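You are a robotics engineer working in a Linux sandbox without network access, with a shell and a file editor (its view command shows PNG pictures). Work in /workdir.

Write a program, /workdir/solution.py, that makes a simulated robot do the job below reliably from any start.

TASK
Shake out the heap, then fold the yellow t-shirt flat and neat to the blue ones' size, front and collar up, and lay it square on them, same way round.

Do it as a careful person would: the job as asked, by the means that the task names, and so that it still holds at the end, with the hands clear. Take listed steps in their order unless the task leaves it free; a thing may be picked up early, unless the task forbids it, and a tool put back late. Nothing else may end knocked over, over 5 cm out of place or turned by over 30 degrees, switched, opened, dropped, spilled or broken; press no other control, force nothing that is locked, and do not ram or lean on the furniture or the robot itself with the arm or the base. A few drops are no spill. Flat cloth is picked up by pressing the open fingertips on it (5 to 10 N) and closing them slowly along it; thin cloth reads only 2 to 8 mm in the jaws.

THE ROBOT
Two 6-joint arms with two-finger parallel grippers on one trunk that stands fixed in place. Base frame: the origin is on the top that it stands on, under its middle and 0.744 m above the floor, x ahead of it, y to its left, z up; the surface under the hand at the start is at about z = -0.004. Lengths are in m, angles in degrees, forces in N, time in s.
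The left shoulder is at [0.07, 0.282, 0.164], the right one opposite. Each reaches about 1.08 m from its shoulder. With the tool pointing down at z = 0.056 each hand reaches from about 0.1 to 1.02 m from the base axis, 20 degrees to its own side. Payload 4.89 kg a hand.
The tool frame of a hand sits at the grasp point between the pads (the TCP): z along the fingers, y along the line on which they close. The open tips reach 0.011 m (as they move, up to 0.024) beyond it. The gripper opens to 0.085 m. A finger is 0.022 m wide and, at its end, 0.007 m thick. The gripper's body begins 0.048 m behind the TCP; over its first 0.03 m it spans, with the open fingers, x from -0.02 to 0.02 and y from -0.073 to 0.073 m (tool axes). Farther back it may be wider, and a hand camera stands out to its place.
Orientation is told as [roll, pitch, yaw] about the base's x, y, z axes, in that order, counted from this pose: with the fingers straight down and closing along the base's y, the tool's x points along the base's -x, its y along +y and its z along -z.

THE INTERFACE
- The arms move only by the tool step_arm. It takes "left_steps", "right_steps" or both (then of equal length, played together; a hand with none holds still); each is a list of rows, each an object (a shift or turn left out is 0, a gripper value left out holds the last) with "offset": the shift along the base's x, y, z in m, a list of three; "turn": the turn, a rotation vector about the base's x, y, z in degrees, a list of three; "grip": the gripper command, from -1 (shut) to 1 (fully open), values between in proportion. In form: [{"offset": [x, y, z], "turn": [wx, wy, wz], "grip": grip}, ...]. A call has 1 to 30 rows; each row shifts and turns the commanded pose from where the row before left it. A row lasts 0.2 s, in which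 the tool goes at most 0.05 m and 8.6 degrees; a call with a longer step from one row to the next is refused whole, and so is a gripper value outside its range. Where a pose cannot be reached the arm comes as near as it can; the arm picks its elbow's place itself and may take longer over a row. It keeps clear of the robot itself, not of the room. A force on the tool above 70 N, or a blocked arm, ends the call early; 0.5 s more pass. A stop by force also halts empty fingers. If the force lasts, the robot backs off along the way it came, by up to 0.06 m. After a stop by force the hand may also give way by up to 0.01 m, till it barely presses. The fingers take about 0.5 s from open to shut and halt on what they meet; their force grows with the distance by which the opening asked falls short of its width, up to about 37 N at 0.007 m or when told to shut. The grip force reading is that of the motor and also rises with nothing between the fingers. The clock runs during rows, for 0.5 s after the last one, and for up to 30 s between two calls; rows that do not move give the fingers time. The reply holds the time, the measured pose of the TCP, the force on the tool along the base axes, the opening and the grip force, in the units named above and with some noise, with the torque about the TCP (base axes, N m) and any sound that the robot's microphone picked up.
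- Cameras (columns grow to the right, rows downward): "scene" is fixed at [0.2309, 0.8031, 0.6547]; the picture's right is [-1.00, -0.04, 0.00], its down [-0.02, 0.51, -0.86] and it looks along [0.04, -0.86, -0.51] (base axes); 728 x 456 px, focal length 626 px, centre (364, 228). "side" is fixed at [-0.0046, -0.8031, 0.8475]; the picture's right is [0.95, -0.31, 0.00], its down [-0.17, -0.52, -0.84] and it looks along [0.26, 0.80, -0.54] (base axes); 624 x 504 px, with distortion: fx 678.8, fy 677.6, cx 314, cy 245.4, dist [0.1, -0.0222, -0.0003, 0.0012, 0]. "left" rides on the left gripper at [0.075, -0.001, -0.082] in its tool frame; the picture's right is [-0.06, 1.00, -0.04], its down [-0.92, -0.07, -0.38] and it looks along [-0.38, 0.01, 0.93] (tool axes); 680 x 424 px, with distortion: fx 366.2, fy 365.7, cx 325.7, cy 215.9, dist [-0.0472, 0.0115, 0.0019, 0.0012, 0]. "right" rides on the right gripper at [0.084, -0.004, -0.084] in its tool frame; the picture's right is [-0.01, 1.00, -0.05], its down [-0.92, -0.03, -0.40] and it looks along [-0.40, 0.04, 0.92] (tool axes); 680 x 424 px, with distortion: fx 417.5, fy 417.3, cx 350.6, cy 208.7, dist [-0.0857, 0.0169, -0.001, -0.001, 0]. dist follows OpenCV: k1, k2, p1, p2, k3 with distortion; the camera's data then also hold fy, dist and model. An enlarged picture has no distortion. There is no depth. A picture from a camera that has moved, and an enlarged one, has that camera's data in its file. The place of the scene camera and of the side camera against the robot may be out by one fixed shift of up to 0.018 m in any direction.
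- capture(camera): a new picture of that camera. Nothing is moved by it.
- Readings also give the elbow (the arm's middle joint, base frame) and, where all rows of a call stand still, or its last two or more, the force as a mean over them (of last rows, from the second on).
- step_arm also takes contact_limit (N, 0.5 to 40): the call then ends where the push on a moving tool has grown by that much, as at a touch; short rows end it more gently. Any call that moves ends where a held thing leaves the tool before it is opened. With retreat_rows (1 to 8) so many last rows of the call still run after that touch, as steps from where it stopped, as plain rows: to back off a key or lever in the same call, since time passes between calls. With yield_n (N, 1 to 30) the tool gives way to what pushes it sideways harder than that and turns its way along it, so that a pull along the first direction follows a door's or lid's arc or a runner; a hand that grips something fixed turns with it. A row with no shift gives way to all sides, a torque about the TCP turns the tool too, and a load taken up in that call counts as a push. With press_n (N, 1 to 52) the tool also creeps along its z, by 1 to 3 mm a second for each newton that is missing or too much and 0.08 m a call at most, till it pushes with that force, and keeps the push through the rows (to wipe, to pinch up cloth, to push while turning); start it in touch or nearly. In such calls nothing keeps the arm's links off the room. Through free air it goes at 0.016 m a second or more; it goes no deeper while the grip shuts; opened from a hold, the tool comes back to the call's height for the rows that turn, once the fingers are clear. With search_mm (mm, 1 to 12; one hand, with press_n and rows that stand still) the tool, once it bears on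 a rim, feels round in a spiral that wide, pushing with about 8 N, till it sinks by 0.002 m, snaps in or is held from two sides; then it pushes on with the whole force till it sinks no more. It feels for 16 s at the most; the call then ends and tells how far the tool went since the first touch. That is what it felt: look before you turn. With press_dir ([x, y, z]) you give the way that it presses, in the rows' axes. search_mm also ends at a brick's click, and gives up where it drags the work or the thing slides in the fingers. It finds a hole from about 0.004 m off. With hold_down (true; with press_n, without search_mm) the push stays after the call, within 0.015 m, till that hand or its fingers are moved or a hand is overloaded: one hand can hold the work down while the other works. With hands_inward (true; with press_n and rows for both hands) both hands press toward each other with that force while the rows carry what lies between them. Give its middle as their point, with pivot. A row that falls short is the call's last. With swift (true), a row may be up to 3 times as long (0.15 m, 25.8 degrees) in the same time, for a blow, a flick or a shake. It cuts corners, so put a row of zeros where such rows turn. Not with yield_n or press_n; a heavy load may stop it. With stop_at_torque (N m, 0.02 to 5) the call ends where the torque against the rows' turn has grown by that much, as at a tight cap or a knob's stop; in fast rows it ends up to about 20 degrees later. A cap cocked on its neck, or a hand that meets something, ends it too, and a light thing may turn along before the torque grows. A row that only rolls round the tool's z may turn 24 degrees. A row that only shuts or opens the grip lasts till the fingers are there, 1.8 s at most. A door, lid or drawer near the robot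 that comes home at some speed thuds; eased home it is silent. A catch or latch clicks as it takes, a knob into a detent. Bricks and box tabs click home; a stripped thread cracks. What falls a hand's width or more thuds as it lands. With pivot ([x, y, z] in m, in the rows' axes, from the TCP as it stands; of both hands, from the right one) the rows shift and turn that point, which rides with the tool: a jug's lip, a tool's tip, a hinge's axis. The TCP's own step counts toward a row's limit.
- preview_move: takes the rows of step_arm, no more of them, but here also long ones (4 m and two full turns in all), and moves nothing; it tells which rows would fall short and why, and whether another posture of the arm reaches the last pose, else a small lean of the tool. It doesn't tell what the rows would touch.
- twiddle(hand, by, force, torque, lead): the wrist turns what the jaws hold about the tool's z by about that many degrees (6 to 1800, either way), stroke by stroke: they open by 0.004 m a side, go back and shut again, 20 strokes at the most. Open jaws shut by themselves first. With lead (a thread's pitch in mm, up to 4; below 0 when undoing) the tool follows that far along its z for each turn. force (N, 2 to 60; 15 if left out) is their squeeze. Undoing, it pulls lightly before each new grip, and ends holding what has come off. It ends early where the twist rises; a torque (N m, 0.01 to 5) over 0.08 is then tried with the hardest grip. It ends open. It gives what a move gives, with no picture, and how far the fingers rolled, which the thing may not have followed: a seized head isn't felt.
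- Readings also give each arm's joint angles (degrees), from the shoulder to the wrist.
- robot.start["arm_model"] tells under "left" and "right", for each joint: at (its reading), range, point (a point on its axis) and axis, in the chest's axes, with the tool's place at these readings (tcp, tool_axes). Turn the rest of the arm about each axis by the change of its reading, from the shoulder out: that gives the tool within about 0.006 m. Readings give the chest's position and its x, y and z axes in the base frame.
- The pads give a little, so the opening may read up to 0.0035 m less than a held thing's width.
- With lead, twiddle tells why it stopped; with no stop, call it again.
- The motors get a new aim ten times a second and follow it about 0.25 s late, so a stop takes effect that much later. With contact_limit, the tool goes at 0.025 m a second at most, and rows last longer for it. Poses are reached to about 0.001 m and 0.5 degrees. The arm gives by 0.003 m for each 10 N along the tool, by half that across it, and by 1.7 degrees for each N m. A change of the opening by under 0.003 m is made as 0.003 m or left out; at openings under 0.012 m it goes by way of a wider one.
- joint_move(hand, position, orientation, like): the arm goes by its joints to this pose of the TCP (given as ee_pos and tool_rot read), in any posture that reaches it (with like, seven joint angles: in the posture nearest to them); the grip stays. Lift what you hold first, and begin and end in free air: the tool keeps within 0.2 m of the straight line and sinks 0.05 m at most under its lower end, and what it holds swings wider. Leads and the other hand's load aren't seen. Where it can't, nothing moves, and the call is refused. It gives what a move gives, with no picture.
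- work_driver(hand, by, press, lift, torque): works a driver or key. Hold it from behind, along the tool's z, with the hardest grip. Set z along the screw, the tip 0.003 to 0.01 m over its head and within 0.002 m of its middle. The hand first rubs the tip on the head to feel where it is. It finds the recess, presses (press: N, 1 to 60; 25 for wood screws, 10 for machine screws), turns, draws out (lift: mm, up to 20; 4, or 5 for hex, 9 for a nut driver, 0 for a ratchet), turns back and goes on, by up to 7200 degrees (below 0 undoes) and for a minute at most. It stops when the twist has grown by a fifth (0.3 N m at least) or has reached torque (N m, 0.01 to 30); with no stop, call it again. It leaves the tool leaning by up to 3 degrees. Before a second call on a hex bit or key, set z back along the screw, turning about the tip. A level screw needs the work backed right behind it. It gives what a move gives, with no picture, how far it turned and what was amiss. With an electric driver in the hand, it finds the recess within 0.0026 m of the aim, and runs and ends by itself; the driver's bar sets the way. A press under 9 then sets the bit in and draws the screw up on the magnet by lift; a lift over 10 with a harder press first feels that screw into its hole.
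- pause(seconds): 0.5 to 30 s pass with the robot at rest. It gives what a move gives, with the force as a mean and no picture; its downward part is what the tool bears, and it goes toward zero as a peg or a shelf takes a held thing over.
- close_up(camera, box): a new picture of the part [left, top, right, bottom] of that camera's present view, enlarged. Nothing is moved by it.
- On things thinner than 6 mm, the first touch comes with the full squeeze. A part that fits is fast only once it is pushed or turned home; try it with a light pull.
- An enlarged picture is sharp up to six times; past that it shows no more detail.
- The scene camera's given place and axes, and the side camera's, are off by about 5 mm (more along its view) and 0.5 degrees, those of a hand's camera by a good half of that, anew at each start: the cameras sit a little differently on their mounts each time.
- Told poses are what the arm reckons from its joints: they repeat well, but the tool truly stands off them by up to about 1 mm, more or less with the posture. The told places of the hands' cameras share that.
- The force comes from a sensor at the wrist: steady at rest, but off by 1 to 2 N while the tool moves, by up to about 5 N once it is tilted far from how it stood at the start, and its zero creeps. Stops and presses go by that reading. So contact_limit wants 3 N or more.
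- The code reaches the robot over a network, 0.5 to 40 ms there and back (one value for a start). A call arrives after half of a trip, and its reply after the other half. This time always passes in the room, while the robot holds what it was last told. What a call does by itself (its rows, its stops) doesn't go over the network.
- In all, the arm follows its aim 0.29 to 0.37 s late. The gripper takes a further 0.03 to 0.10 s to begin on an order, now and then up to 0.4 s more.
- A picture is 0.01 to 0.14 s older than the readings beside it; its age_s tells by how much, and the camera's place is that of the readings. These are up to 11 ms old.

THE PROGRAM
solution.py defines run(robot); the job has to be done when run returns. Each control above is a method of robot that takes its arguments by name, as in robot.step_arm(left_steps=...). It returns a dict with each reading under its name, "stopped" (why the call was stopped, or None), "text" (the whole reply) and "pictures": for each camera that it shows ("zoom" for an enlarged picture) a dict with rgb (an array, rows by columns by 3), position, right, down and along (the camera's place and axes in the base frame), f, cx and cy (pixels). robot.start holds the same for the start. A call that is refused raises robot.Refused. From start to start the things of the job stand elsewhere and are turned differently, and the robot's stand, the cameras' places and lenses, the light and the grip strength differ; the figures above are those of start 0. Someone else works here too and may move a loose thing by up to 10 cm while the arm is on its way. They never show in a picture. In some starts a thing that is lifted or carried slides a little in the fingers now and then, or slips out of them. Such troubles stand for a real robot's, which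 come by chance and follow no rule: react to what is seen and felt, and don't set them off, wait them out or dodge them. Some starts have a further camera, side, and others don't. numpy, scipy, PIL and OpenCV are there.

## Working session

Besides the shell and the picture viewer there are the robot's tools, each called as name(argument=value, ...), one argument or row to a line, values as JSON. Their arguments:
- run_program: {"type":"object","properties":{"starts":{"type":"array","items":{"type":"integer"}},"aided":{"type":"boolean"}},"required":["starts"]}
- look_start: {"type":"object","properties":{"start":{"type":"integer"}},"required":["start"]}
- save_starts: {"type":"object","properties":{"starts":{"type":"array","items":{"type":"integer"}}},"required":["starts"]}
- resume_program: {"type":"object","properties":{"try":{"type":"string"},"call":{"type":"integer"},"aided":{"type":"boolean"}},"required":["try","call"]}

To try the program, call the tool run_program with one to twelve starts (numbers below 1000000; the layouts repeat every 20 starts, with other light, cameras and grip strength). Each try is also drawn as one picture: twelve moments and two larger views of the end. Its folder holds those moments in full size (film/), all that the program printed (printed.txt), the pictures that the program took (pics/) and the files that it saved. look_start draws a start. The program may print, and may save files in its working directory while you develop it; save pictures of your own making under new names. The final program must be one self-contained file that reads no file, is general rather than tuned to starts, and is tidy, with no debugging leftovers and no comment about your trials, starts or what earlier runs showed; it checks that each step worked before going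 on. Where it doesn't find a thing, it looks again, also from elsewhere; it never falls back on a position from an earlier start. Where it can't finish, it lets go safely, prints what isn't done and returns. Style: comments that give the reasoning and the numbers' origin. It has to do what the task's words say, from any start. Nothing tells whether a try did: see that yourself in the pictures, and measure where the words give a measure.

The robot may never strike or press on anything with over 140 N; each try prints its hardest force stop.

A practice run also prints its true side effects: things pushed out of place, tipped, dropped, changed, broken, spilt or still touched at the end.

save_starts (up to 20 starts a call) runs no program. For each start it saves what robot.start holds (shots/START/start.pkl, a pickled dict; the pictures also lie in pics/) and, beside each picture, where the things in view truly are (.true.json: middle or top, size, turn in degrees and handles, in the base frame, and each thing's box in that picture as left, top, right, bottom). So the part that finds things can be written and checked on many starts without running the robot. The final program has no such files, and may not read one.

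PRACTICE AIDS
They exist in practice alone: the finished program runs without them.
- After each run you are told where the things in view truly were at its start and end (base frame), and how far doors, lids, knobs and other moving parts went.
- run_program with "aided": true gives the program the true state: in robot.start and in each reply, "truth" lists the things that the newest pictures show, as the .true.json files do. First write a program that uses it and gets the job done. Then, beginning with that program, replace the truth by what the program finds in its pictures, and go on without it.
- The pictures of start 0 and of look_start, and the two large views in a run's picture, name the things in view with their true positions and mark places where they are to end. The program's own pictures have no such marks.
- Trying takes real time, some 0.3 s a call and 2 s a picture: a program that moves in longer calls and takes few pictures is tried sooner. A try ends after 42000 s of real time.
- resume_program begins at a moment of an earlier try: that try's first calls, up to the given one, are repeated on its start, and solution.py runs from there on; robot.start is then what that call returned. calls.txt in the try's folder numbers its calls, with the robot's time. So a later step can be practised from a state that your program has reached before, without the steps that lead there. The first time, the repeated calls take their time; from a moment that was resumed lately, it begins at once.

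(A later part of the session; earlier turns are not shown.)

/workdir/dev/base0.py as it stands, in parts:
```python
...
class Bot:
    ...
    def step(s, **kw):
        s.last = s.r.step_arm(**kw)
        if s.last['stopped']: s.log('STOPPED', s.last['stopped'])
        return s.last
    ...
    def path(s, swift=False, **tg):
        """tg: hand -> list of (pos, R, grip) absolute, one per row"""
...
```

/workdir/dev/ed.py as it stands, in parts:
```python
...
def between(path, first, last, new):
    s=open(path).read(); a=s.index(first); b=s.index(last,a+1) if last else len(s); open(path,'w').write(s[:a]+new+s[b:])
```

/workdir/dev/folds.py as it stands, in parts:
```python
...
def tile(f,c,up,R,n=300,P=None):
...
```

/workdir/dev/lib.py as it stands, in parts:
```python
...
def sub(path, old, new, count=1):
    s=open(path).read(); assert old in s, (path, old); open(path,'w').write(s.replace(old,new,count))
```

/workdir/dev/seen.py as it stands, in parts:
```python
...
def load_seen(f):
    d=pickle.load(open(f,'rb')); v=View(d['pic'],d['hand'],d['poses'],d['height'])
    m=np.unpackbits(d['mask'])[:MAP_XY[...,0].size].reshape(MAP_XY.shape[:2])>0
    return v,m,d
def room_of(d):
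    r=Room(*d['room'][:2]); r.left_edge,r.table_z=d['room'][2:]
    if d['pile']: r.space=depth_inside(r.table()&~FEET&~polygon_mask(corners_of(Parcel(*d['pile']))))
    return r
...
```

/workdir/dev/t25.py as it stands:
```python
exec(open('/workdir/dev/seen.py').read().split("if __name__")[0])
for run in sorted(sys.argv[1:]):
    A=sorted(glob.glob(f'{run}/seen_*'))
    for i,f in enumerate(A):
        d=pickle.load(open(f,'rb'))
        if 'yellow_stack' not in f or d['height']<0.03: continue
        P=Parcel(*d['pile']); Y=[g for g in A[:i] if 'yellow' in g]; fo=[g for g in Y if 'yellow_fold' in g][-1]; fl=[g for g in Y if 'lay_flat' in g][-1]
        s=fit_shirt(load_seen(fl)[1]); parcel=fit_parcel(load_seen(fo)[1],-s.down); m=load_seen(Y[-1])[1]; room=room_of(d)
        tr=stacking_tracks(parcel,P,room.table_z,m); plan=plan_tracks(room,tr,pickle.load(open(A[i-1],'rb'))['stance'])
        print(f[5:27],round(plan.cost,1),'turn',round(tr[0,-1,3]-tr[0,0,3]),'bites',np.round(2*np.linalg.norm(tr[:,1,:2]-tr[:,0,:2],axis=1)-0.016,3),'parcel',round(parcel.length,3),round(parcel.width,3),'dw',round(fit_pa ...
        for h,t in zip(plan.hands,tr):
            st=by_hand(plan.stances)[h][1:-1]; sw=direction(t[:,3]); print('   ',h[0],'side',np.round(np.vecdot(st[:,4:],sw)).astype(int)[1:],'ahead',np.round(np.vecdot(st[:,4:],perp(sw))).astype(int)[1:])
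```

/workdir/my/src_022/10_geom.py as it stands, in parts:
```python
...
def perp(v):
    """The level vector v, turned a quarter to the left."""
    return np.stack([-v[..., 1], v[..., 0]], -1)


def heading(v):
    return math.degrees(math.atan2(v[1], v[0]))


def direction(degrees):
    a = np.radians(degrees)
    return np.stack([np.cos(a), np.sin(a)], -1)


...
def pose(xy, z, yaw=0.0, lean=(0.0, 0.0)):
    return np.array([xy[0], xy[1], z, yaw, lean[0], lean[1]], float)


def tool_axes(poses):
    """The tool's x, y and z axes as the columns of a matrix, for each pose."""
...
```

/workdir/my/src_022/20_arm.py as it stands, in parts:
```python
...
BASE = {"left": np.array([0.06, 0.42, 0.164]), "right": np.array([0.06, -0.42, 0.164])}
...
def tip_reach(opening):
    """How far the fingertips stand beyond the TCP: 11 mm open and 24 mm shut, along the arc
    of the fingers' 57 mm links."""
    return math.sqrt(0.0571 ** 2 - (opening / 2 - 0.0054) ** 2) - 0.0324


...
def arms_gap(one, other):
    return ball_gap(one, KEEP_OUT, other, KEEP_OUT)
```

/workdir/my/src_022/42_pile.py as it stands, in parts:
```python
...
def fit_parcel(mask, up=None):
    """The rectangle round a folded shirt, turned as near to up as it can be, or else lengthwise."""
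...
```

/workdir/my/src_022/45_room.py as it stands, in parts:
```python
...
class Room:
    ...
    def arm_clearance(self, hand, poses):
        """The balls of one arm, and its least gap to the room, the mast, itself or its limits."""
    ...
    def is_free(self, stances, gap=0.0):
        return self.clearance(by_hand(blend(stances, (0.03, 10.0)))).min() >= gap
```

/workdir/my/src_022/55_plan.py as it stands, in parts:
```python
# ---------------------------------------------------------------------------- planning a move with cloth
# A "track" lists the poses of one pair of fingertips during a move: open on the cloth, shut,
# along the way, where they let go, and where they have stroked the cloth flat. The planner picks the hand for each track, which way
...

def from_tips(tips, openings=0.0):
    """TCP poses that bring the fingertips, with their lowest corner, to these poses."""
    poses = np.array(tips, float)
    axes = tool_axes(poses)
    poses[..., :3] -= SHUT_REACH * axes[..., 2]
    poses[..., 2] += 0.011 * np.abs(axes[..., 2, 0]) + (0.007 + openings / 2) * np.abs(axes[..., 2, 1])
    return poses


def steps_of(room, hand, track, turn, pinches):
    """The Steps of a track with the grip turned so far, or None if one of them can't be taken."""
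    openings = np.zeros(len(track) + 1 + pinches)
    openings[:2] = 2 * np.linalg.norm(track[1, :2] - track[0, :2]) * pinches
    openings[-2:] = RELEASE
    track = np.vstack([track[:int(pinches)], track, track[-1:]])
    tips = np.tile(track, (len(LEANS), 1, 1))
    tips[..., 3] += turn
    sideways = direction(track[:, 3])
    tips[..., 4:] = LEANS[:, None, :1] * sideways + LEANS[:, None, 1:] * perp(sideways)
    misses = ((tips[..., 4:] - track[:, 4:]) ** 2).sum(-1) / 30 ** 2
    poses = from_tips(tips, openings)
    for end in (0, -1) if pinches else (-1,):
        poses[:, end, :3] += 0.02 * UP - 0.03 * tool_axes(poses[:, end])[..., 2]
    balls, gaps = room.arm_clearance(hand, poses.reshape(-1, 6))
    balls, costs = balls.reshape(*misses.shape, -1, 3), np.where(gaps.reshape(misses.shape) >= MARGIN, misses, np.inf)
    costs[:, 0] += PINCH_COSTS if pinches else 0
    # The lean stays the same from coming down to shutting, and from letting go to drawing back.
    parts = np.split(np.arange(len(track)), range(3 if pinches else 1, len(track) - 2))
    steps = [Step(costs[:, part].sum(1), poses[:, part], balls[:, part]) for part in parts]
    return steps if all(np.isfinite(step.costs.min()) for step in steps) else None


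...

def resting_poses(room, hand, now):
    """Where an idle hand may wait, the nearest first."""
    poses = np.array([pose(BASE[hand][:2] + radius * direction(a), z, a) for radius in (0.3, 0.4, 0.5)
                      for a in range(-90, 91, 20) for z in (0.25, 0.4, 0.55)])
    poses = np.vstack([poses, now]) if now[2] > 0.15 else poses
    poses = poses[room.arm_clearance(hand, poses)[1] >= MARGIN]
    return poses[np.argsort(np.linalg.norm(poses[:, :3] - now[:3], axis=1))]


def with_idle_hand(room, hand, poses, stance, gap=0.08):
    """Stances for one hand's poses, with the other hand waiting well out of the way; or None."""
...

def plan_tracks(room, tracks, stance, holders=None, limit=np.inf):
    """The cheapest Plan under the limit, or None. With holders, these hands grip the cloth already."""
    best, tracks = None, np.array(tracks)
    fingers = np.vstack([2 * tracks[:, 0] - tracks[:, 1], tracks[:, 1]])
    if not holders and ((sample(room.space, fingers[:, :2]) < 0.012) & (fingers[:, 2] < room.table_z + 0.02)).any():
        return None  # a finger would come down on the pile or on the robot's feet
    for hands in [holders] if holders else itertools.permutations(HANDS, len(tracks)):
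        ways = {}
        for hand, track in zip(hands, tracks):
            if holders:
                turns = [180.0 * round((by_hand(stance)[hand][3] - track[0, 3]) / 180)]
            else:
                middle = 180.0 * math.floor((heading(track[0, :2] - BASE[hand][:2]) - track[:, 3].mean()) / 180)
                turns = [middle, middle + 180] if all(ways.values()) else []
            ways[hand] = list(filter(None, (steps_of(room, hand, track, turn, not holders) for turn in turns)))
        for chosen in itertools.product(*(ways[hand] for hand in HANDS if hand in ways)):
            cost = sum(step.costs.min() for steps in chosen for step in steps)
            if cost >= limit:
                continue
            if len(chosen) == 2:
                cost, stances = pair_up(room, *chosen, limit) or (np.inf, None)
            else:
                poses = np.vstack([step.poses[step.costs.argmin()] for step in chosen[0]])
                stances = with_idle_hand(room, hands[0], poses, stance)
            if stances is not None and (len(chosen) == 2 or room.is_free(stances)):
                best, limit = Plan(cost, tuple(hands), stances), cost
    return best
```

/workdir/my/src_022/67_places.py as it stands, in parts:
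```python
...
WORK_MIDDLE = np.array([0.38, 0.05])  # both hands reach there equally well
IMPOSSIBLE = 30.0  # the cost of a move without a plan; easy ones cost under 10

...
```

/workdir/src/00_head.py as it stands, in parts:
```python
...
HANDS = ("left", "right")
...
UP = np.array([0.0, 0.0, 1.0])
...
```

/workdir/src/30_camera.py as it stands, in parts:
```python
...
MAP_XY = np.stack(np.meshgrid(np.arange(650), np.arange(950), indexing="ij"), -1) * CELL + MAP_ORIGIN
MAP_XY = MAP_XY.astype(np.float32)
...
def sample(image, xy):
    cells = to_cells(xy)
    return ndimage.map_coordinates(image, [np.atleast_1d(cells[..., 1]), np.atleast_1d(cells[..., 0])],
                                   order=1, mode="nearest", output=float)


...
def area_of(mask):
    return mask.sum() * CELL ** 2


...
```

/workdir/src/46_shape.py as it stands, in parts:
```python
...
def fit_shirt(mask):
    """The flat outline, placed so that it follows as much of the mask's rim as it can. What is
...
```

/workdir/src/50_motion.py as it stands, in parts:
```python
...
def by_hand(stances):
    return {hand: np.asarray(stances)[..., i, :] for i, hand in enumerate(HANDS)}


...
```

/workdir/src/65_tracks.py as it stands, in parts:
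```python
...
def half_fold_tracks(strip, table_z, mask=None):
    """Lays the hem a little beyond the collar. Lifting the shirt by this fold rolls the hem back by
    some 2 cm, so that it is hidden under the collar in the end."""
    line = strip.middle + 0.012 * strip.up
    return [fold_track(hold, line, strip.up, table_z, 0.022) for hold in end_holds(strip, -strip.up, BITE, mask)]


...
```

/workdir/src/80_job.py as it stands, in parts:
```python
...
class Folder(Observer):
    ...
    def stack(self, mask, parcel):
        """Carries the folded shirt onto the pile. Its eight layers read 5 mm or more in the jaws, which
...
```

```bash
cd /workdir && cat > dev/t28.py <<'EOF'
# leans and results of the half-fold and stack pinches
exec(open('/workdir/dev/seen.py').read().split("if __name__")[0])
for run in sorted(sys.argv[1:]):
    C=open(f'{run}/calls.txt').read().split('\n')
    print(run, C[60][:300]); break
EOF
python3 dev/t28.py runs/023_*; ls runs/023_start84; grep -A40 '>> fold' runs/023_start84/log.txt | cut -c1-180 | sed -n 18,45p; python3 - <<'EOF'
exec(open('/workdir/dev/seen.py').read().split("if __name__")[0])
v,m,d=load_seen(glob.glob('runs/023_start84/seen_082*')[0]); s=fit_shirt(load_seen(glob.glob('runs/023_start84/seen_068*')[0])[1]); room=room_of(d)
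tr=half_fold_tracks(fit_parcel(m,-s.down),room.table_z,m); plan=plan_tracks(room,tr,d['stance']); print(room.table_z)
for h,t in zip(plan.hands,tr):
    st=by_hand(plan.stances)[h][1:-1]; sw=direction(t[:,3]); print('   ',h[0],'side',np.round(np.vecdot(st[:,4:],sw)).astype(int)[1:],'ahead',np.round(np.vecdot(st[:,4:],perp(sw))).astype(int)[1:])
EOF
```

```text
runs/023_start80 61 137.3 s step_arm
calls.txt
cap_002_left_.pkl
cap_004_left_.pkl
cap_006_left_.pkl
cap_008_right_.pkl
cap_010_left_.pkl
cap_017_left_free_the_hands.pkl
cap_026_left_draw_out.pkl
cap_035_left_draw_out.pkl
cap_046_left_spread_by_ends.pkl
cap_057_left_lay_flat.pkl
cap_068_left_lay_flat.pkl
cap_075_left_fold.pkl
cap_082_left_fold.pkl
cap_089_right_fold.pkl
cap_096_right_fold.pkl
cap_103_right_fold.pkl
cap_105_right_free_the_hands.pkl
cap_114_left_draw_out.pkl
cap_123_left_draw_out.pkl
cap_134_left_spread_by_ends.pkl
cap_145_left_lay_flat.pkl
cap_156_left_lay_flat.pkl
cap_166_left_lay_flat.pkl
cap_177_left_lay_flat.pkl
cap_188_left_lay_flat.pkl
cap_199_left_lay_flat.pkl
film
film.png
log.txt
pics
printed.txt
seen_008_blue_.pkl
seen_010_yellow_.pkl
seen_017_yellow_free_the_hands.pkl
seen_026_yellow_draw_out.pkl
seen_035_yellow_draw_out.pkl
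seen_046_yellow_spread_by_ends.pkl
seen_057_yellow_lay_flat.pkl
seen_068_yellow_lay_flat.pkl
seen_075_yellow_fold.pkl
seen_082_yellow_fold.pkl
seen_089_yellow_fold.pkl
seen_096_yellow_fold.pkl
seen_103_yellow_fold.pkl
seen_105_yellow_free_the_hands.pkl
seen_114_yellow_draw_out.pkl
seen_123_yellow_draw_out.pkl
seen_134_yellow_spread_by_ends.pkl
seen_145_yellow_lay_flat.pkl
seen_156_yellow_lay_flat.pkl
seen_166_yellow_lay_flat.pkl
seen_177_yellow_lay_flat.pkl
seen_188_yellow_lay_flat.pkl
seen_199_yellow_lay_flat.pkl
solution.py
start.pkl
[ 1866  184.0 #82] == folded_square [[0.238, 0.065], [0.399, -0.917], 0.428, 0.176] cpu 0.0
[ 1870  187.8 #83]   12r swift=True l:[0.0554,0.2161,0.0561] F[-0.6,-1.2,-2.5] o50.4 r:[0.2161,0.2857,0.064] F[-0.5,-0.4,0.0] o50.0
[ 1883  189.1 #84]   3r l:[0.0755,0.2248,0.0152] F[-0.2,-1.2,-3.4] o50.4 r:[0.2163,0.2855,0.0173] F[-1.0,-0.3,6.5] o50.4
[ 1922  190.7 #85]   5r l:[0.0843,0.203,0.0186] F[-0.7,-1.7,-2.8] o0.0 r:[0.2257,0.2648,0.0209] F[-0.8,1.8,5.6] o4.4
[ 1952  192.1 #86]   4r l:[0.075,0.2249,0.0177] F[-0.6,-0.9,-3.2] o50.0 r:[0.2161,0.2853,0.0183] F[0.2,-1.2,1.4] o50.0
[ 1965  192.9 #87]   1r l:[0.0552,0.2165,0.0559] F[-0.6,-1.1,-4.6] o50.0 r:[0.2167,0.2846,0.065] F[-0.1,-0.3,-0.8] o49.6
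[ 1965  192.9 #87] == pinch False cpu 0.3
[ 1974  200.0 #88]   18r swift=True l:[0.3549,0.4717,0.2502] F[0.2,0.4,0.7] o50.0 r:[0.2795,0.1023,0.3838] F[0.0,-0.9,-0.4] o85.3
[ 1975  200.0 #89]   cap right fold [[0.146, 0.253, 0.01], [0.177, 0.259, 0.003], [0.327, -0.013, 0.027], [0.313, -0.023, -0.001]] [0.32, -0.127, -0.006] 0.48 0.031
[ 1984  207.6 #90]   18r swift=True l:[0.0566,0.2127,0.0551] F[0.1,-1.2,-2.9] o42.0 r:[0.2175,0.2828,0.0645] F[0.4,-0.3,-0.2] o44.0
[ 1996  208.8 #91]   3r l:[0.076,0.2209,0.0153] F[0.3,-0.5,0.2] o42.0 r:[0.2177,0.2827,0.0182] F[-1.3,-1.2,8.2] o44.4
[ 2033  210.4 #92]   5r l:[0.0841,0.2038,0.0183] F[-0.5,-0.8,-3.2] o0.0 r:[0.2261,0.2645,0.021] F[-0.8,1.1,4.2] o4.0
[ 2063  211.9 #93]   4r l:[0.0765,0.2212,0.0174] F[-0.3,-1.7,-3.4] o41.6 r:[0.2176,0.2823,0.019] F[0.6,-1.3,2.3] o44.8
[ 2080  212.8 #94]   1r l:[0.0568,0.2129,0.0551] F[-1.0,-0.8,-3.0] o41.6 r:[0.2174,0.2819,0.0645] F[-0.9,0.2,-0.7] o44.8
[ 2080  212.8 #94] == pinch False cpu 2.9
[ 2085  217.8 #95]   18r swift=True l:[0.355,0.4719,0.2504] F[-0.2,-0.5,0.2] o41.6 r:[0.2804,0.1016,0.3847] F[-0.7,-0.9,-0.6] o84.8
[ 2086  217.8 #96]   cap right fold [[0.147, 0.254, 0.009], [0.182, 0.259, 0.004], [0.327, -0.013, 0.027], [0.313, -0.023, -0.001]] [0.32, -0.127, -0.006] 0.48 0.031
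[ 2095  225.5 #97]   18r swift=True l:[0.0567,0.2125,0.0548] F[-1.2,-1.6,-3.5] o41.6 r:[0.2166,0.283,0.0646] F[-0.2,-0.7,0.0] o45.6
[ 2108  226.7 #98]   3r l:[0.0771,0.221,0.0152] F[0.6,0.4,0.6] o41.6 r:[0.2167,0.2835,0.018] F[-1.3,-0.2,6.6] o46.0
[ 2147  228.3 #99]   5r l:[0.0842,0.2033,0.0185] F[-0.2,-1.3,-3.5] o0.0 r:[0.2257,0.2644,0.0211] F[-0.7,0.8,3.9] o4.4
[ 2181  229.7 #100]   4r l:[0.0761,0.2208,0.0175] F[-1.2,-1.3,-3.6] o41.6 r:[0.2168,0.2828,0.0187] F[0.1,-1.1,1.6] o46.0
[ 2197  230.6 #101]   1r l:[0.0571,0.2122,0.0549] F[-0.4,-1.6,-2.6] o41.6 r:[0.2167,0.2827,0.0645] F[-0.4,0.0,-0.7] o45.6
[ 2197  230.6 #101] == pinch False cpu 2.9
[ 2202  235.6 #102]   18r swift=True l:[0.3547,0.4713,0.2496] F[0.8,-0.1,0.8] o41.6 r:[0.2817,0.1031,0.3847] F[0.0,-1.1,-0.4] o85.3
-0.008801902141140029
    l side [-46 -42 -20 -17  -7  -7] ahead [  0  18   0 -10  -7  -7]
    r side [ 0  0  0  0 18 18] ahead [  0   0 -33 -46 -42 -42]
```

```bash
cd /workdir && python3 dev/seen.py 5 0.3 1.3 runs/023_start84/seen_{046,057,068,075,082,089,145,156,166,177,188,199}* runs/023_start81/seen_{057,064}*; ls runs/023_start81/seen*; grep 'ready_to\|crease\|!!' runs/023_start84/log.txt runs/023_start81/log.txt | cut -c1-200
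```

```text
runs/023_start81/seen_006_blue_.pkl
runs/023_start81/seen_010_yellow_.pkl
runs/023_start81/seen_017_yellow_free_the_hands.pkl
runs/023_start81/seen_026_yellow_draw_out.pkl
runs/023_start81/seen_035_yellow_draw_out.pkl
runs/023_start81/seen_046_yellow_spread_by_ends.pkl
runs/023_start81/seen_057_yellow_lay_flat.pkl
runs/023_start81/seen_064_yellow_fold.pkl
runs/023_start81/seen_066_yellow_free_the_hands.pkl
runs/023_start81/seen_075_yellow_draw_out.pkl
runs/023_start81/seen_084_yellow_draw_out.pkl
runs/023_start81/seen_095_yellow_spread_by_ends.pkl
runs/023_start81/seen_106_yellow_lay_flat.pkl
runs/023_start81/seen_113_yellow_fold.pkl
runs/023_start81/seen_120_yellow_fold.pkl
runs/023_start81/seen_127_yellow_fold.pkl
runs/023_start81/seen_129_blue_stack.pkl
runs/023_start81/seen_136_yellow_stack.pkl
runs/023_start81/seen_143_yellow_stack.pkl
runs/023_start81/seen_151_yellow_stack.pkl
runs/023_start81/seen_153_yellow_free_the_hands.pkl
runs/023_start81/seen_160_yellow_draw_out.pkl
runs/023_start81/seen_169_yellow_draw_out.pkl
runs/023_start81/seen_178_yellow_draw_out.pkl
runs/023_start81/seen_189_yellow_spread_by_ends.pkl
runs/023_start81/seen_200_yellow_lay_flat.pkl
runs/023_start81/seen_211_yellow_lay_flat.pkl
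runs/023_start84/log.txt:[  818   84.2 #46] == ready_to_fold False cpu 0.0
runs/023_start84/log.txt:[ 1161  129.3 #57] == ready_to_fold False cpu 0.0
runs/023_start84/log.txt:[ 1536  155.6 #68] == crease_area 0.0 cpu 0.0
runs/023_start84/log.txt:[ 1536  155.6 #68] == ready_to_fold True cpu 0.2
runs/023_start84/log.txt:[ 2203  235.6 #103] !! fold Failed("the fingers don't catch the cloth")
runs/023_start84/log.txt:[ 2993  295.1 #134] == ready_to_fold False cpu 0.0
runs/023_start84/log.txt:[ 3273  316.7 #145] == ready_to_fold False cpu 0.0
runs/023_start84/log.txt:[ 3520  340.1 #156] == ready_to_fold False cpu 0.0
runs/023_start84/log.txt:[ 3661  360.6 #166] == ready_to_fold False cpu 0.0
runs/023_start84/log.txt:[ 3844  381.2 #177] == ready_to_fold False cpu 0.0
runs/023_start84/log.txt:[ 4023  400.8 #188] == ready_to_fold False cpu 0.0
runs/023_start81/log.txt:[  887   87.2 #46] == ready_to_fold False cpu 0.0
runs/023_start81/log.txt:[ 1212  121.9 #57] == crease_area 0.0 cpu 0.0
runs/023_start81/log.txt:[ 1212  121.9 #57] == ready_to_fold True cpu 0.2
runs/023_start81/log.txt:[ 1433  136.9 #64] !! fold Failed("the hands can't reach the shirt where it lies")
runs/023_start81/log.txt:[ 1436  138.6 #66] == ready_to_fold False cpu 0.0
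runs/023_start81/log.txt:[ 2279  199.0 #95] == ready_to_fold False cpu 0.0
runs/023_start81/log.txt:[ 2645  221.9 #106] == crease_area 0.0 cpu 0.0
runs/023_start81/log.txt:[ 2645  221.9 #106] == ready_to_fold True cpu 0.1
runs/023_start81/log.txt:[ 3203  264.7 #127] == crease_area 0.0 cpu 0.0
runs/023_start81/log.txt:[ 3679  304.3 #151] !! folded_square Failed('the folded shirt measures 0.209 by 0.212 m, not 0.207 by 0.173 m')
runs/023_start81/log.txt:[ 3679  304.3 #151] !! check_on_pile Failed('the folded shirt measures 0.209 by 0.212 m, not 0.207 by 0.173 m')
runs/023_start81/log.txt:[ 3772  314.0 #158] !! draw_out Missed()
runs/023_start81/log.txt:[ 4363  377.9 #189] == ready_to_fold False cpu 0.0
runs/023_start81/log.txt:[ 4500  402.1 #200] == ready_to_fold False cpu 0.0
```

View /workdir/my/m.png

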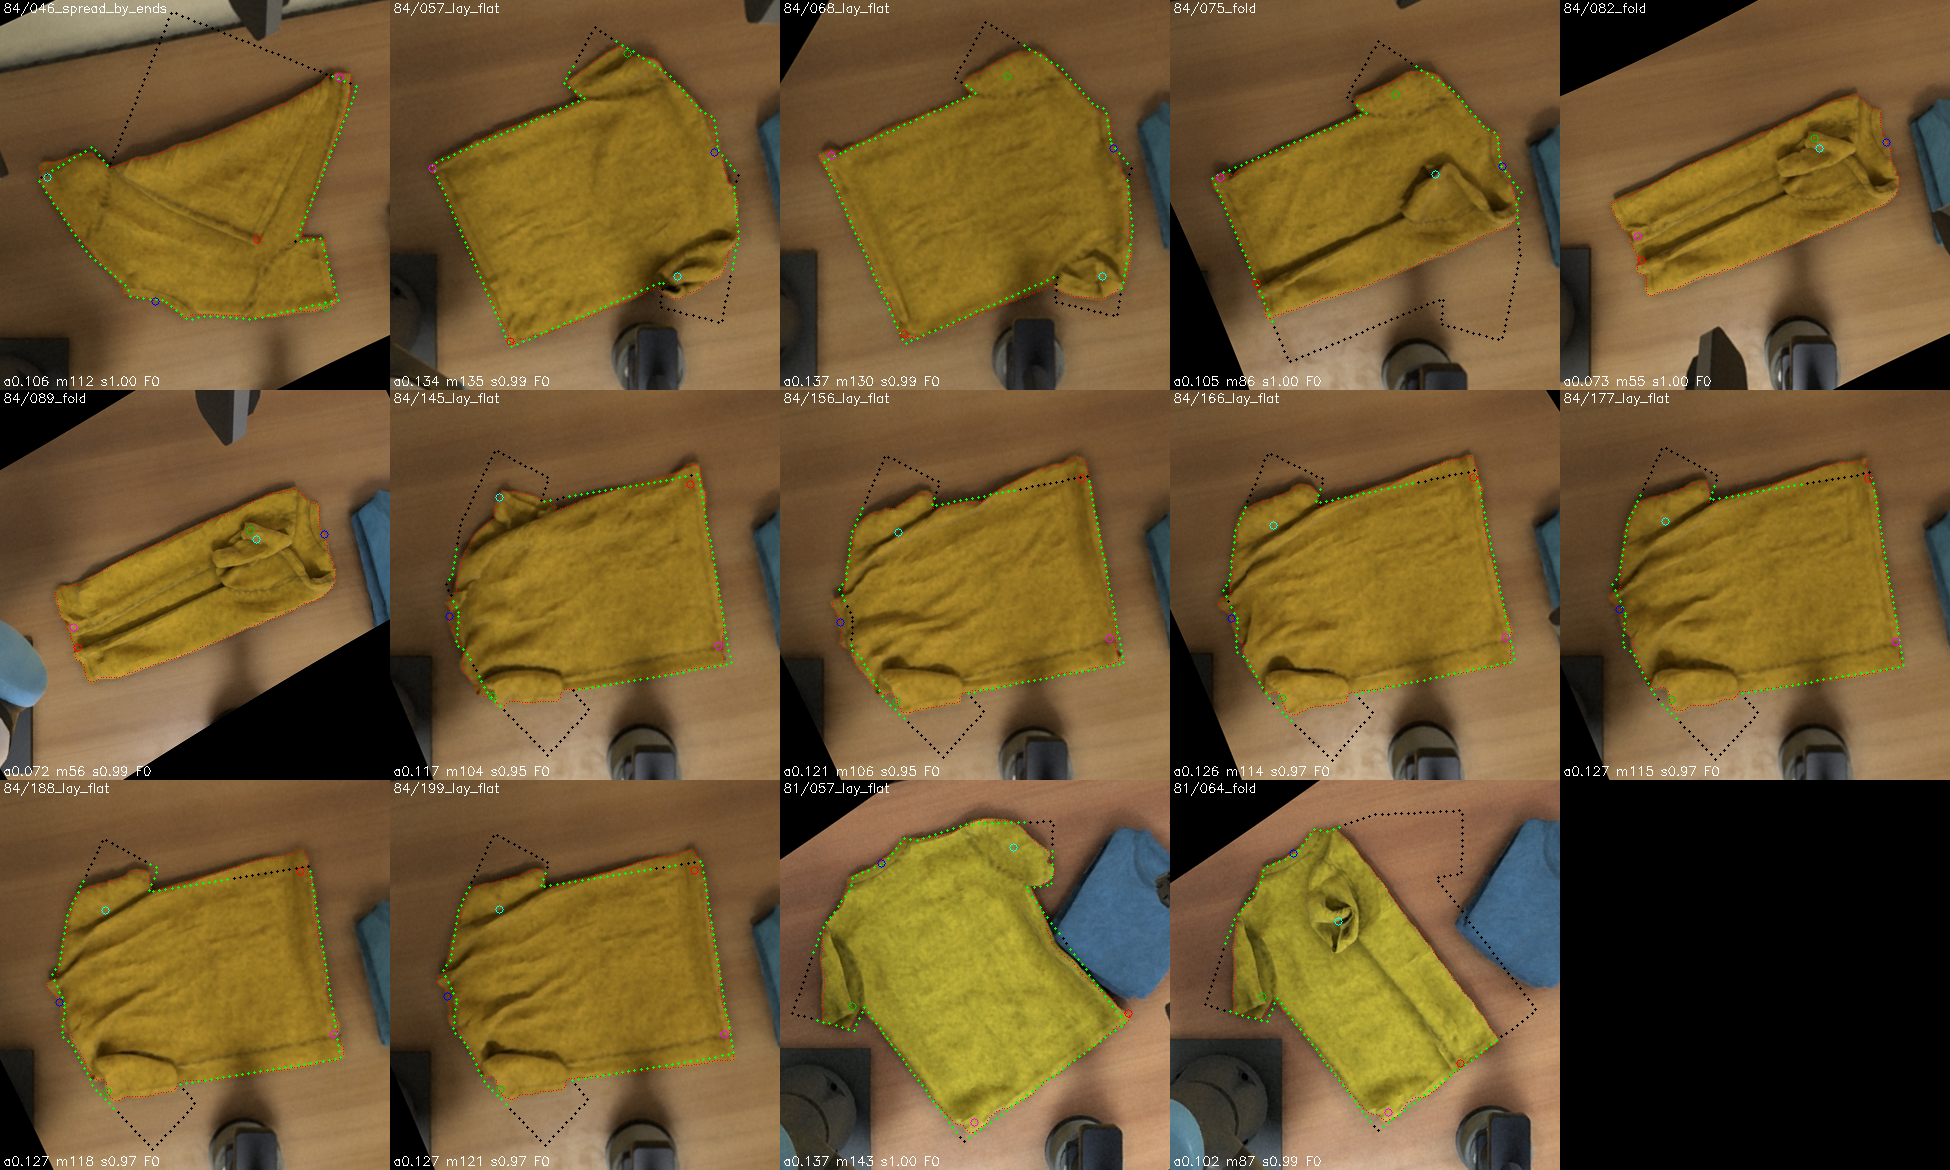

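```bash
cd /workdir && cp -r src my/src_023 && python3 - <<'EOF'
import sys; sys.path.insert(0,'dev')
from ed import *
f='src/55_plan.py'
between(f,'# A "track" lists','def from_tips','''# A "track" lists the poses of one pair of fingertips during a move: open on the cloth, shut, along
# the way, where they let go, and where they have stroked the cloth flat. The planner picks the hand
# for each track, which way round it grips, and the lean at each step that is nearest to the track's
# and keeps the arms clear. It adds a pose drawn back from the cloth at both ends.
LEANS = np.array([lean for lean in itertools.product((0, -10, 10, -19, 19, -31, 31, -45, 45, -60, 60), repeat=2)
                  if math.hypot(*lean) <= 60], float)  # sideways, and toward the outer finger
# With this much more yaw, leaning toward a finger turns the hand just about the rim that it holds.
LEAN_YAWS = -2 * np.degrees(np.arctan(np.tan(np.radians(LEANS) / 2).prod(1)))
LEAN_CHANGES = ((LEANS[:, None] - LEANS) ** 2).sum(-1) / 40 ** 2
# Hands that are close together keep their sideways lean, or they would fan out the layers they hold.
ROLL_CHANGES = np.abs(LEANS[:, None, 0] - LEANS[:, 0]) / 3
# Both fingertips have to be near the table to pinch, so the hand may hardly lean along its jaws:
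# least of all inward, which lifts the outer finger over the lowest layers of cloth.
PINCH_COSTS = np.where((LEANS[:, 1] >= -10) & (LEANS[:, 1] < 20) & (np.abs(LEANS[:, 0]) < 35),
                       np.maximum(LEANS[:, 1] / 10, -LEANS[:, 1] / 4) ** 2 + (LEANS[:, 0] / 22) ** 4, np.inf)
MARGIN = 0.006  # kept at a track's poses, so that the ways between them are clear too
SHUT_REACH = tip_reach(0.0)
RELEASE = 0.022  # the opening that frees the cloth without disturbing it
Plan = collections.namedtuple("Plan", "cost hands stances")
# For each lean: a step's own cost, the least cost from there to the track's end, poses and balls.
Step = collections.namedtuple("Step", "costs to_go poses balls")


''')
between(f,'def steps_of','def resting_poses','''def steps_of(room, hand, track, turn, pinches, changes):
    """The Steps of a track with the grip turned so far, or None if one of them can't be taken."""
    openings = np.zeros(len(track) + 1 + pinches)
    openings[:2] = 2 * np.linalg.norm(track[1, :2] - track[0, :2]) * pinches
    openings[-2:] = RELEASE
    track = np.vstack([track[:int(pinches)], track, track[-1:]])
    tips = np.tile(track, (len(LEANS), 1, 1))
    tips[..., 3] += turn + LEAN_YAWS[:, None]
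    sideways = direction(track[:, 3])
    tips[..., 4:] = LEANS[:, None, :1] * sideways + LEANS[:, None, 1:] * perp(sideways)
    misses = ((tips[..., 4:] - track[:, 4:]) ** 2).sum(-1) / 30 ** 2
    poses = from_tips(tips, openings)
    for end in (0, -1) if pinches else (-1,):
        poses[:, end, :3] += 0.02 * UP - 0.03 * tool_axes(poses[:, end])[..., 2]
    balls, gaps = room.arm_clearance(hand, poses.reshape(-1, 6))
    balls, costs = balls.reshape(*misses.shape, -1, 3), np.where(gaps.reshape(misses.shape) >= MARGIN, misses, np.inf)
    costs[:, 0] += PINCH_COSTS if pinches else 0
    steps = []
    # The lean stays the same from coming down to shutting, and from letting go to drawing back.
    for part in np.split(np.arange(len(track)), range(3 if pinches else 1, len(track) - 2))[::-1]:
        own, later = costs[:, part].sum(1), (changes + steps[0].to_go).min(1) if steps else 0.0
        steps.insert(0, Step(own, own + later, poses[:, part], balls[:, part]))
    return steps if np.isfinite(steps[0].to_go.min()) else None


def pair_up(room, left_steps, right_steps, changes, limit):
    """Cheap leans that keep the arms apart, found step by step: (cost, stances), or None."""
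    total, stances, before = 0.0, [], None
    for left, right in zip(left_steps, right_steps):
        so_far = total + (changes[before[0]][:, None] + changes[before[1]] if before else 0 * changes)
        costs = so_far + left.to_go[:, None] + right.to_go
        order = np.argsort(costs, axis=None)[:(costs < limit).sum()]

        def apart():
            for batch in np.split(order, [1, 40, 250, 800]):
                i, j = np.unravel_index(batch, costs.shape)
                clear = arms_gap(left.balls[i], right.balls[j]).min(1) >= MARGIN
                yield from list(zip(i[clear], j[clear]))[:16:2]

        for before in apart():
            part = np.stack([left.poses[before[0]], right.poses[before[1]]], 1)
            if not stances or room.is_free([stances[-1], part[0]]):
                break
        else:
            return None
        total = so_far[before] + left.costs[before[0]] + right.costs[before[1]]
        stances += list(part)
    return total, np.array(stances)


''')
between(f,'def plan_tracks',None,'''def plan_tracks(room, tracks, stance, holders=None, limit=np.inf, pinches=True):
    """The cheapest Plan under the limit, or None. With holders, these hands grip the cloth already."""
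    best, tracks, pinches = None, np.array(tracks), pinches and not holders
    fingers = np.vstack([2 * tracks[:, 0] - tracks[:, 1], tracks[:, 1]])
    if pinches and ((sample(room.space, fingers[:, :2]) < 0.012) & (fingers[:, 2] < room.table_z + 0.02)).any():
        return None  # a finger would come down on the pile or on the robot's feet
    changes = LEAN_CHANGES + ROLL_CHANGES * (0 < np.linalg.norm(tracks[0, 1, :2] - tracks[-1, 1, :2]) < 0.2)
    for hands in [holders] if holders else itertools.permutations(HANDS, len(tracks)):
        ways = {}
        for hand, track in zip(hands, tracks):
            if holders:
                turns = [180.0 * round((by_hand(stance)[hand][3] - track[0, 3]) / 180)]
            else:
                middle = 180.0 * math.floor((heading(track[0, :2] - BASE[hand][:2]) - track[:, 3].mean()) / 180)
                turns = [middle, middle + 180] if all(ways.values()) else []
            ways[hand] = list(filter(None, (steps_of(room, hand, track, turn, pinches, changes) for turn in turns)))
        for chosen in itertools.product(*(ways[hand] for hand in HANDS if hand in ways)):
            cost = sum(steps[0].to_go.min() for steps in chosen)
            if cost >= limit:
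                continue
            if len(chosen) == 2:
                cost, stances = pair_up(room, *chosen, changes, limit) or (np.inf, None)
            else:
                poses = np.vstack([step.poses[step.to_go.argmin()] for step in chosen[0]])
                stances = with_idle_hand(room, hands[0], poses, stance)
            if stances is not None and (len(chosen) == 2 or room.is_free(stances)):
                best, limit = Plan(cost, tuple(hands), stances), cost
    return best


''')
sub('src/67_places.py','IMPOSSIBLE = 30.0','IMPOSSIBLE = 45.0')
EOF
python3 - <<'EOF'
exec(open('/workdir/dev/lib.py').read())
# check the sign of LEAN_YAWS: the rim's direction in the tool must not depend on the forward lean
for l,y in zip(LEANS,LEAN_YAWS):
    if l[0]==19: print(l, round(y,1), np.array([1,0,0])@tool_axes(pose((0,0),0,y,l)))
EOF
python3 dev/t25.py runs/023_*
```

```text
[19.  0.] -0.0 [-0.946  0.    -0.326]
[ 19. -10.] 1.7 [-0.946  0.001 -0.324]
[19. 10.] -1.7 [-0.946 -0.001 -0.324]
[ 19. -19.] 3.2 [-0.948  0.001 -0.32 ]
[19. 19.] -3.2 [-0.948 -0.001 -0.32 ]
[ 19. -31.] 5.3 [-0.951 -0.001 -0.31 ]
[19. 31.] -5.3 [-0.951  0.001 -0.31 ]
[ 19. -45.] 7.9 [-0.956 -0.009 -0.293]
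[19. 45.] -7.9 [-0.956  0.009 -0.293]
023_start80/seen_171_y 23.8 turn -79 bites [0.035 0.036] parcel 0.212 0.185 dw -0.004
    r side [  0   0   0   0   0   0   0   0 -19 -19] ahead [ 0  0  0  0  0  0  0 19 45 45]
    l side [-10 -10 -10 -10 -10 -10 -10 -10 -19 -19] ahead [  0   0   0   0   0   0 -10  10  19  19]
023_start81/seen_151_y 28.6 turn 114 bites [0.033 0.026] parcel 0.217 0.187 dw 0.025
    r side [-10 -10 -10 -10 -10 -10 -10 -10 -10 -10] ahead [19 10 31 19 19 19 10 10 19 19]
    l side [-19 -19 -10 -10 -10 -10 -10 -10 -10 -10] ahead [-10 -19 -19 -19 -19 -19 -31 -31 -19 -19]
023_start82/seen_097_y 5.3 turn -116 bites [0.036 0.037] parcel 0.205 0.181 dw 0.021
    r side [0 0 0 0 0 0 0 0 0 0] ahead [  0   0   0   0   0   0 -10 -10   0   0]
    l side [-10 -10 -10 -10 -10 -10 -10 -10 -10 -10] ahead [ 10  10   0 -10 -31 -19 -19 -10   0   0]
023_start82/seen_181_y 3.8 turn -28 bites [0.034 0.034] parcel 0.211 0.179 dw 0.006
    r side [0 0 0 0 0 0 0 0 0 0] ahead [  0   0   0   0   0   0 -10 -10   0   0]
    l side [-10 -10 -10 -10 -10 -10 -10 -10 -10 -10] ahead [  0   0   0 -10 -31 -19 -19 -10   0   0]
023_start83/seen_099_y 9.6 turn -106 bites [0.036 0.035] parcel 0.22 0.186 dw 0.024
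    r side [10 10 10 10 10 10 10 10 10 10] ahead [ 10  10   0   0   0   0 -10 -10  19  19]
    l side [-10 -10 -10 -10 -10 -10 -10 -10 -10 -10] ahead [ 10  10   0   0   0   0 -10 -10  19  19]
023_start83/seen_172_y 7.1 turn -108 bites [0.034 0.031] parcel 0.222 0.186 dw 0.026
    r side [10 10 10 10 10 10 10 10 10 10] ahead [  0  10   0   0   0   0 -10 -10  19  19]
    l side [-10 -10 -10 -10 -10 -10 -10 -10 -10 -10] ahead [  0  10   0   0   0   0 -10 -10  19  19]
023_start87/seen_088_y 10.3 turn -76 bites [0.035 0.034] parcel 0.211 0.179 dw 0.0
    r side [0 0 0 0 0 0 0 0 0 0] ahead [  0   0   0   0   0   0 -10   0  31  31]
    l side [-10 -10 -10 -10 -10 -10 -10 -10 -10 -10] ahead [  0   0   0 -10 -19 -10 -10   0  31  31]
023_start89/seen_160_y 1.8 turn -56 bites [0.033 0.031] parcel 0.219 0.182 dw 0.004
    r side [10 10 10 10 10 10 10 10 10 10] ahead [  0   0   0   0   0   0 -10 -10   0   0]
    l side [0 0 0 0 0 0 0 0 0 0] ahead [  0   0   0   0   0   0 -10 -10   0   0]
023_start92/seen_093_y 2.0 turn -88 bites [0.034 0.037] parcel 0.222 0.179 dw -0.007
    r side [10 10 10 10 10 10 10 10 10 10] ahead [  0   0   0   0   0   0 -10 -10   0   0]
    l side [0 0 0 0 0 0 0 0 0 0] ahead [  0   0   0   0 -10 -10 -10 -10   0   0]
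023_start94/seen_099_y 7.0 turn -152 bites [0.035 0.037] parcel 0.217 0.172 dw 0.002
    r side [19 19 19 19 19 19 19 19 19 19] ahead [  0   0   0 -10 -19 -10 -10 -10   0   0]
    l side [0 0 0 0 0 0 0 0 0 0] ahead [  0   0   0   0 -10 -10 -10 -10   0   0]
023_start96/seen_086_y 4.3 turn -162 bites [0.034 0.036] parcel 0.217 0.173 dw -0.0
    r side [10 10 10 10 10 10 10 10 10 10] ahead [  0   0   0 -10 -19 -19 -19 -10   0   0]
    l side [-10 -10 -10 -10 -10 -10 -10 -10 -10 -10] ahead [  0   0   0   0   0   0 -10 -10   0   0]
023_start99/seen_108_y 22.5 turn -83 bites [0.038 0.032] parcel 0.21 0.165 dw 0.001
    r side [ 10  10  10  10  10  10  10 -10 -19 -19] ahead [  0   0   0   0   0   0 -10  10  31  31]
    l side [-10 -10 -10 -10 -10 -10 -10 -10 -19 -19] ahead [  0   0   0   0   0   0 -10 -19   0   0]
```

```bash
cd /workdir && cat > dev/t29.py <<'EOF'
# where the side folds came to lie: half widths at several depths, less the pile's half width (mm)
exec(open('/workdir/dev/seen.py').read().split("if __name__")[0])
for run in sorted(sys.argv[1:]):
    F=sorted(glob.glob(f'{run}/seen_*yellow*')); D=[pickle.load(open(f,'rb')) for f in F]
    M=[np.unpackbits(d['mask'])[:MAP_XY[...,0].size].reshape(MAP_XY.shape[:2])>0 for d in D]; A=[area_of(m) for m in M]
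    for i in range(1,len(F)):
        if 0.062<A[i]<0.087<A[i-1] and abs(D[i]['height']-D[i]['room'][3]-0.007)<1e-4:
            k=max(j for j in range(i) if A[j]>0.122); s=fit_shirt(M[k]); ax=np.array([s.down,perp(s.down)]).T; w=D[i]['pile'][3]
            flat=(MAP_XY[M[k]]-s.neck)@ax; p=(MAP_XY[M[i]]-s.neck)@ax; o=''
            for side in (1,-1):
                o+=f" | reach {1000*(side*flat[:,1]).max():.0f} edge "+' '.join(f"{1000*((side*p[np.abs(p[:,0]-x)<0.012,1]).max()-w/2):3.0f}" for x in (0.03,0.105,0.2,0.3,0.39))
            t=D[i]['truth'].get('shirt')
            if t: o+=f" | neck {np.round(1000*(t['neck'][:2]-s.neck)@ax)} cuffs {np.round(1000*(np.array(t['own_corners'])[2:,:2]-s.neck)@ax[:,1])} z {1000*(t['top_z']-D[i]['room'][3]):.0f}"
            print(F[i][5:26],f's{s.size:.2f} w{w:.3f}',o)
EOF
python3 dev/t29.py runs/023_*
```

```text
023_start80/seen_091_ s0.99 w0.174  | reach 217 edge   7  10  10   6  -1 | reach 194 edge  -5  -5  -2  -1  -3 | neck [ 4. -5.] cuffs [-39. -27.] z 40
023_start80/seen_154_ s0.99 w0.174  | reach 213 edge   6   9  12  10   5 | reach 200 edge  -5  -5  -3  -7  -7 | neck [4. 2.] cuffs [-22. -23.] z 35
023_start81/seen_120_ s1.01 w0.171  | reach 216 edge  -7  -5  -3  -1  -2 | reach 201 edge   4   7   8  11   8 | neck [ 1. -2.] cuffs [ 6. 28.] z 42
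023_start82/seen_073_ s0.98 w0.175  | reach 205 edge   5   1   1  -3  -5 | reach 231 edge  -6  -0   0   1  -0 | neck [4. 3.] cuffs [43. 68.] z 41
023_start82/seen_164_ s0.99 w0.175  | reach 206 edge  -6   2   0  -1  -4 | reach 203 edge  -2  -2  -0   1  -0 | neck [  7. -13.] cuffs [-18. -14.] z 52
023_start83/seen_082_ s1.02 w0.175  | reach 251 edge   6   9  -0  -0  -0 | reach 243 edge   3   7   7   4   1 | neck [8. 9.] cuffs [ 52. -45.] z 35
023_start83/seen_155_ s1.02 w0.177  | reach 210 edge  -4  -2  -1   2  -0 | reach 209 edge  -2   1   5   5   3 | neck [10. -7.] cuffs [-20.  13.] z 45
023_start84/seen_082_ s0.99 w0.172  | reach 215 edge   7   8   6   3  -4 | reach 186 edge  -4  -3  -3  -1  -5 | neck [3. 8.] cuffs [-43. -27.] z 40
023_start87/seen_071_ s0.98 w0.174  | reach 208 edge   8   6   1  -2  -8 | reach 224 edge  -3   0  -0   2   3 | neck [ 2. 11.] cuffs [39.  2.] z 39
023_start88/seen_095_ s1.01 w0.175  | reach 185 edge   5   8   6   8   4 | reach 201 edge   8  15  14  12   2 | neck [ 8. -4.] cuffs [-17.   9.] z 35
023_start89/seen_069_ s1.00 w0.173  | reach 243 edge  -1   6   9  10   8 | reach 244 edge  -0   1   3  -2  -6 | neck [4. 8.] cuffs [ 49. -54.] z 40
023_start89/seen_143_ s1.02 w0.173  | reach 227 edge  -1   5   4   6   0 | reach 244 edge   2   2   6   7   6 | neck [10.  2.] cuffs [ 53. -44.] z 34
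023_start92/seen_076_ s1.03 w0.172  | reach 217 edge  -0  -1  -3  -4  -5 | reach 222 edge   5   7   4   3  -2 | neck [12.  7.] cuffs [  3. -20.] z 57
023_start94/seen_082_ s1.01 w0.172  | reach 199 edge   4   6   1   2   1 | reach 211 edge  -6  -4   0  -1  -0 | neck [ 3. -3.] cuffs [ 9. 22.] z 48
023_start96/seen_069_ s1.01 w0.171  | reach 217 edge  -1   1   2   2   1 | reach 219 edge  -1   1  -2  -3  -5 | neck [ 5. -1.] cuffs [28. -8.] z 45
023_start99/seen_091_ s0.99 w0.169  | reach 218 edge -10  -9  -9  -8  -4 | reach 185 edge   4   4   5   4   3 | neck [ 9. -2.] cuffs [-34. -25.] z 39
```

```bash
cd /workdir && cat > dev/t30.py <<'EOF'
# edges in the frame of the first flat picture, for all later pictures of a run
exec(open('/workdir/dev/seen.py').read().split("if __name__")[0])
run=sys.argv[1] if len(sys.argv)>1 else sorted(glob.glob('runs/*'))[-1]
F=sorted(glob.glob(f'{run}/seen_*yellow*')); D=[pickle.load(open(f,'rb')) for f in F]
M=[np.unpackbits(d['mask'])[:MAP_XY[...,0].size].reshape(MAP_XY.shape[:2])>0 for d in D]
s=fit_shirt(M[0]); ax=np.array([s.down,perp(s.down)]).T
for f,d,m in zip(F,D,M):
    p=(MAP_XY[m]-s.neck)@ax; o=''
    for side in (1,-1):
        o+=f" | "+' '.join(f"{1000*(side*p[np.abs(p[:,0]-x)<0.012,1]).max(initial=0):3.0f}" for x in (0.03,0.105,0.2,0.3,0.39))
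    t=d['truth'].get('shirt')
    if t: o+=f" | neck {np.round(1000*(t['neck'][:2]-s.neck)@ax)} cuffs {np.round(1000*(np.array(t['own_corners'])[2:,:2]-s.neck)@ax).ravel()} z {1000*(t['top_z']-d['room'][3]):.0f}"
    print(f[5:26],o)
EOF
python3 dev/t30.py
```

```text
025_start92/seen_005_  | 169 211 162 163 160 | 165 220 164 164 165 | neck [5. 9.] cuffs [ 111. -176.  113.  184.] z 34
025_start92/seen_012_  |  79  79  79  81  80 | 165 216 159 157 157 | neck [ 7. 11.] cuffs [ 112. -177.  123.  -16.] z 35
025_start92/seen_018_  |  81  84  85  88  87 | 166 212 151 150 150 | neck [ 6. 11.] cuffs [ 112. -177.  106.  -86.] z 35
025_start92/seen_024_  |  54  59  69  80  85 | 174 216 157 153 150 | neck [ 4. -1.] cuffs [ 118. -179.  119. -119.] z 34
025_start92/seen_032_  |   0   0   9  60  63 | 220 298 305 202 162 | neck [  10. -142.] cuffs [ 181. -266.  160. -214.] z 32
025_start92/seen_041_  |  10  90 116  56  84 |  97  94  92  90  82 | neck [ 19. -40.] cuffs [198.  81. 150. -72.] z 40
025_start92/seen_047_  |  50 107 130  58  82 |  73  72  81  85  82 | neck [19. -8.] cuffs [209.  95. 147. -57.] z 37
025_start92/seen_055_  | 158 196 214  77  73 |   0   0  21  73  97 | neck [ 32. 143.] cuffs [247. 161. 131.  49.] z 37
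```

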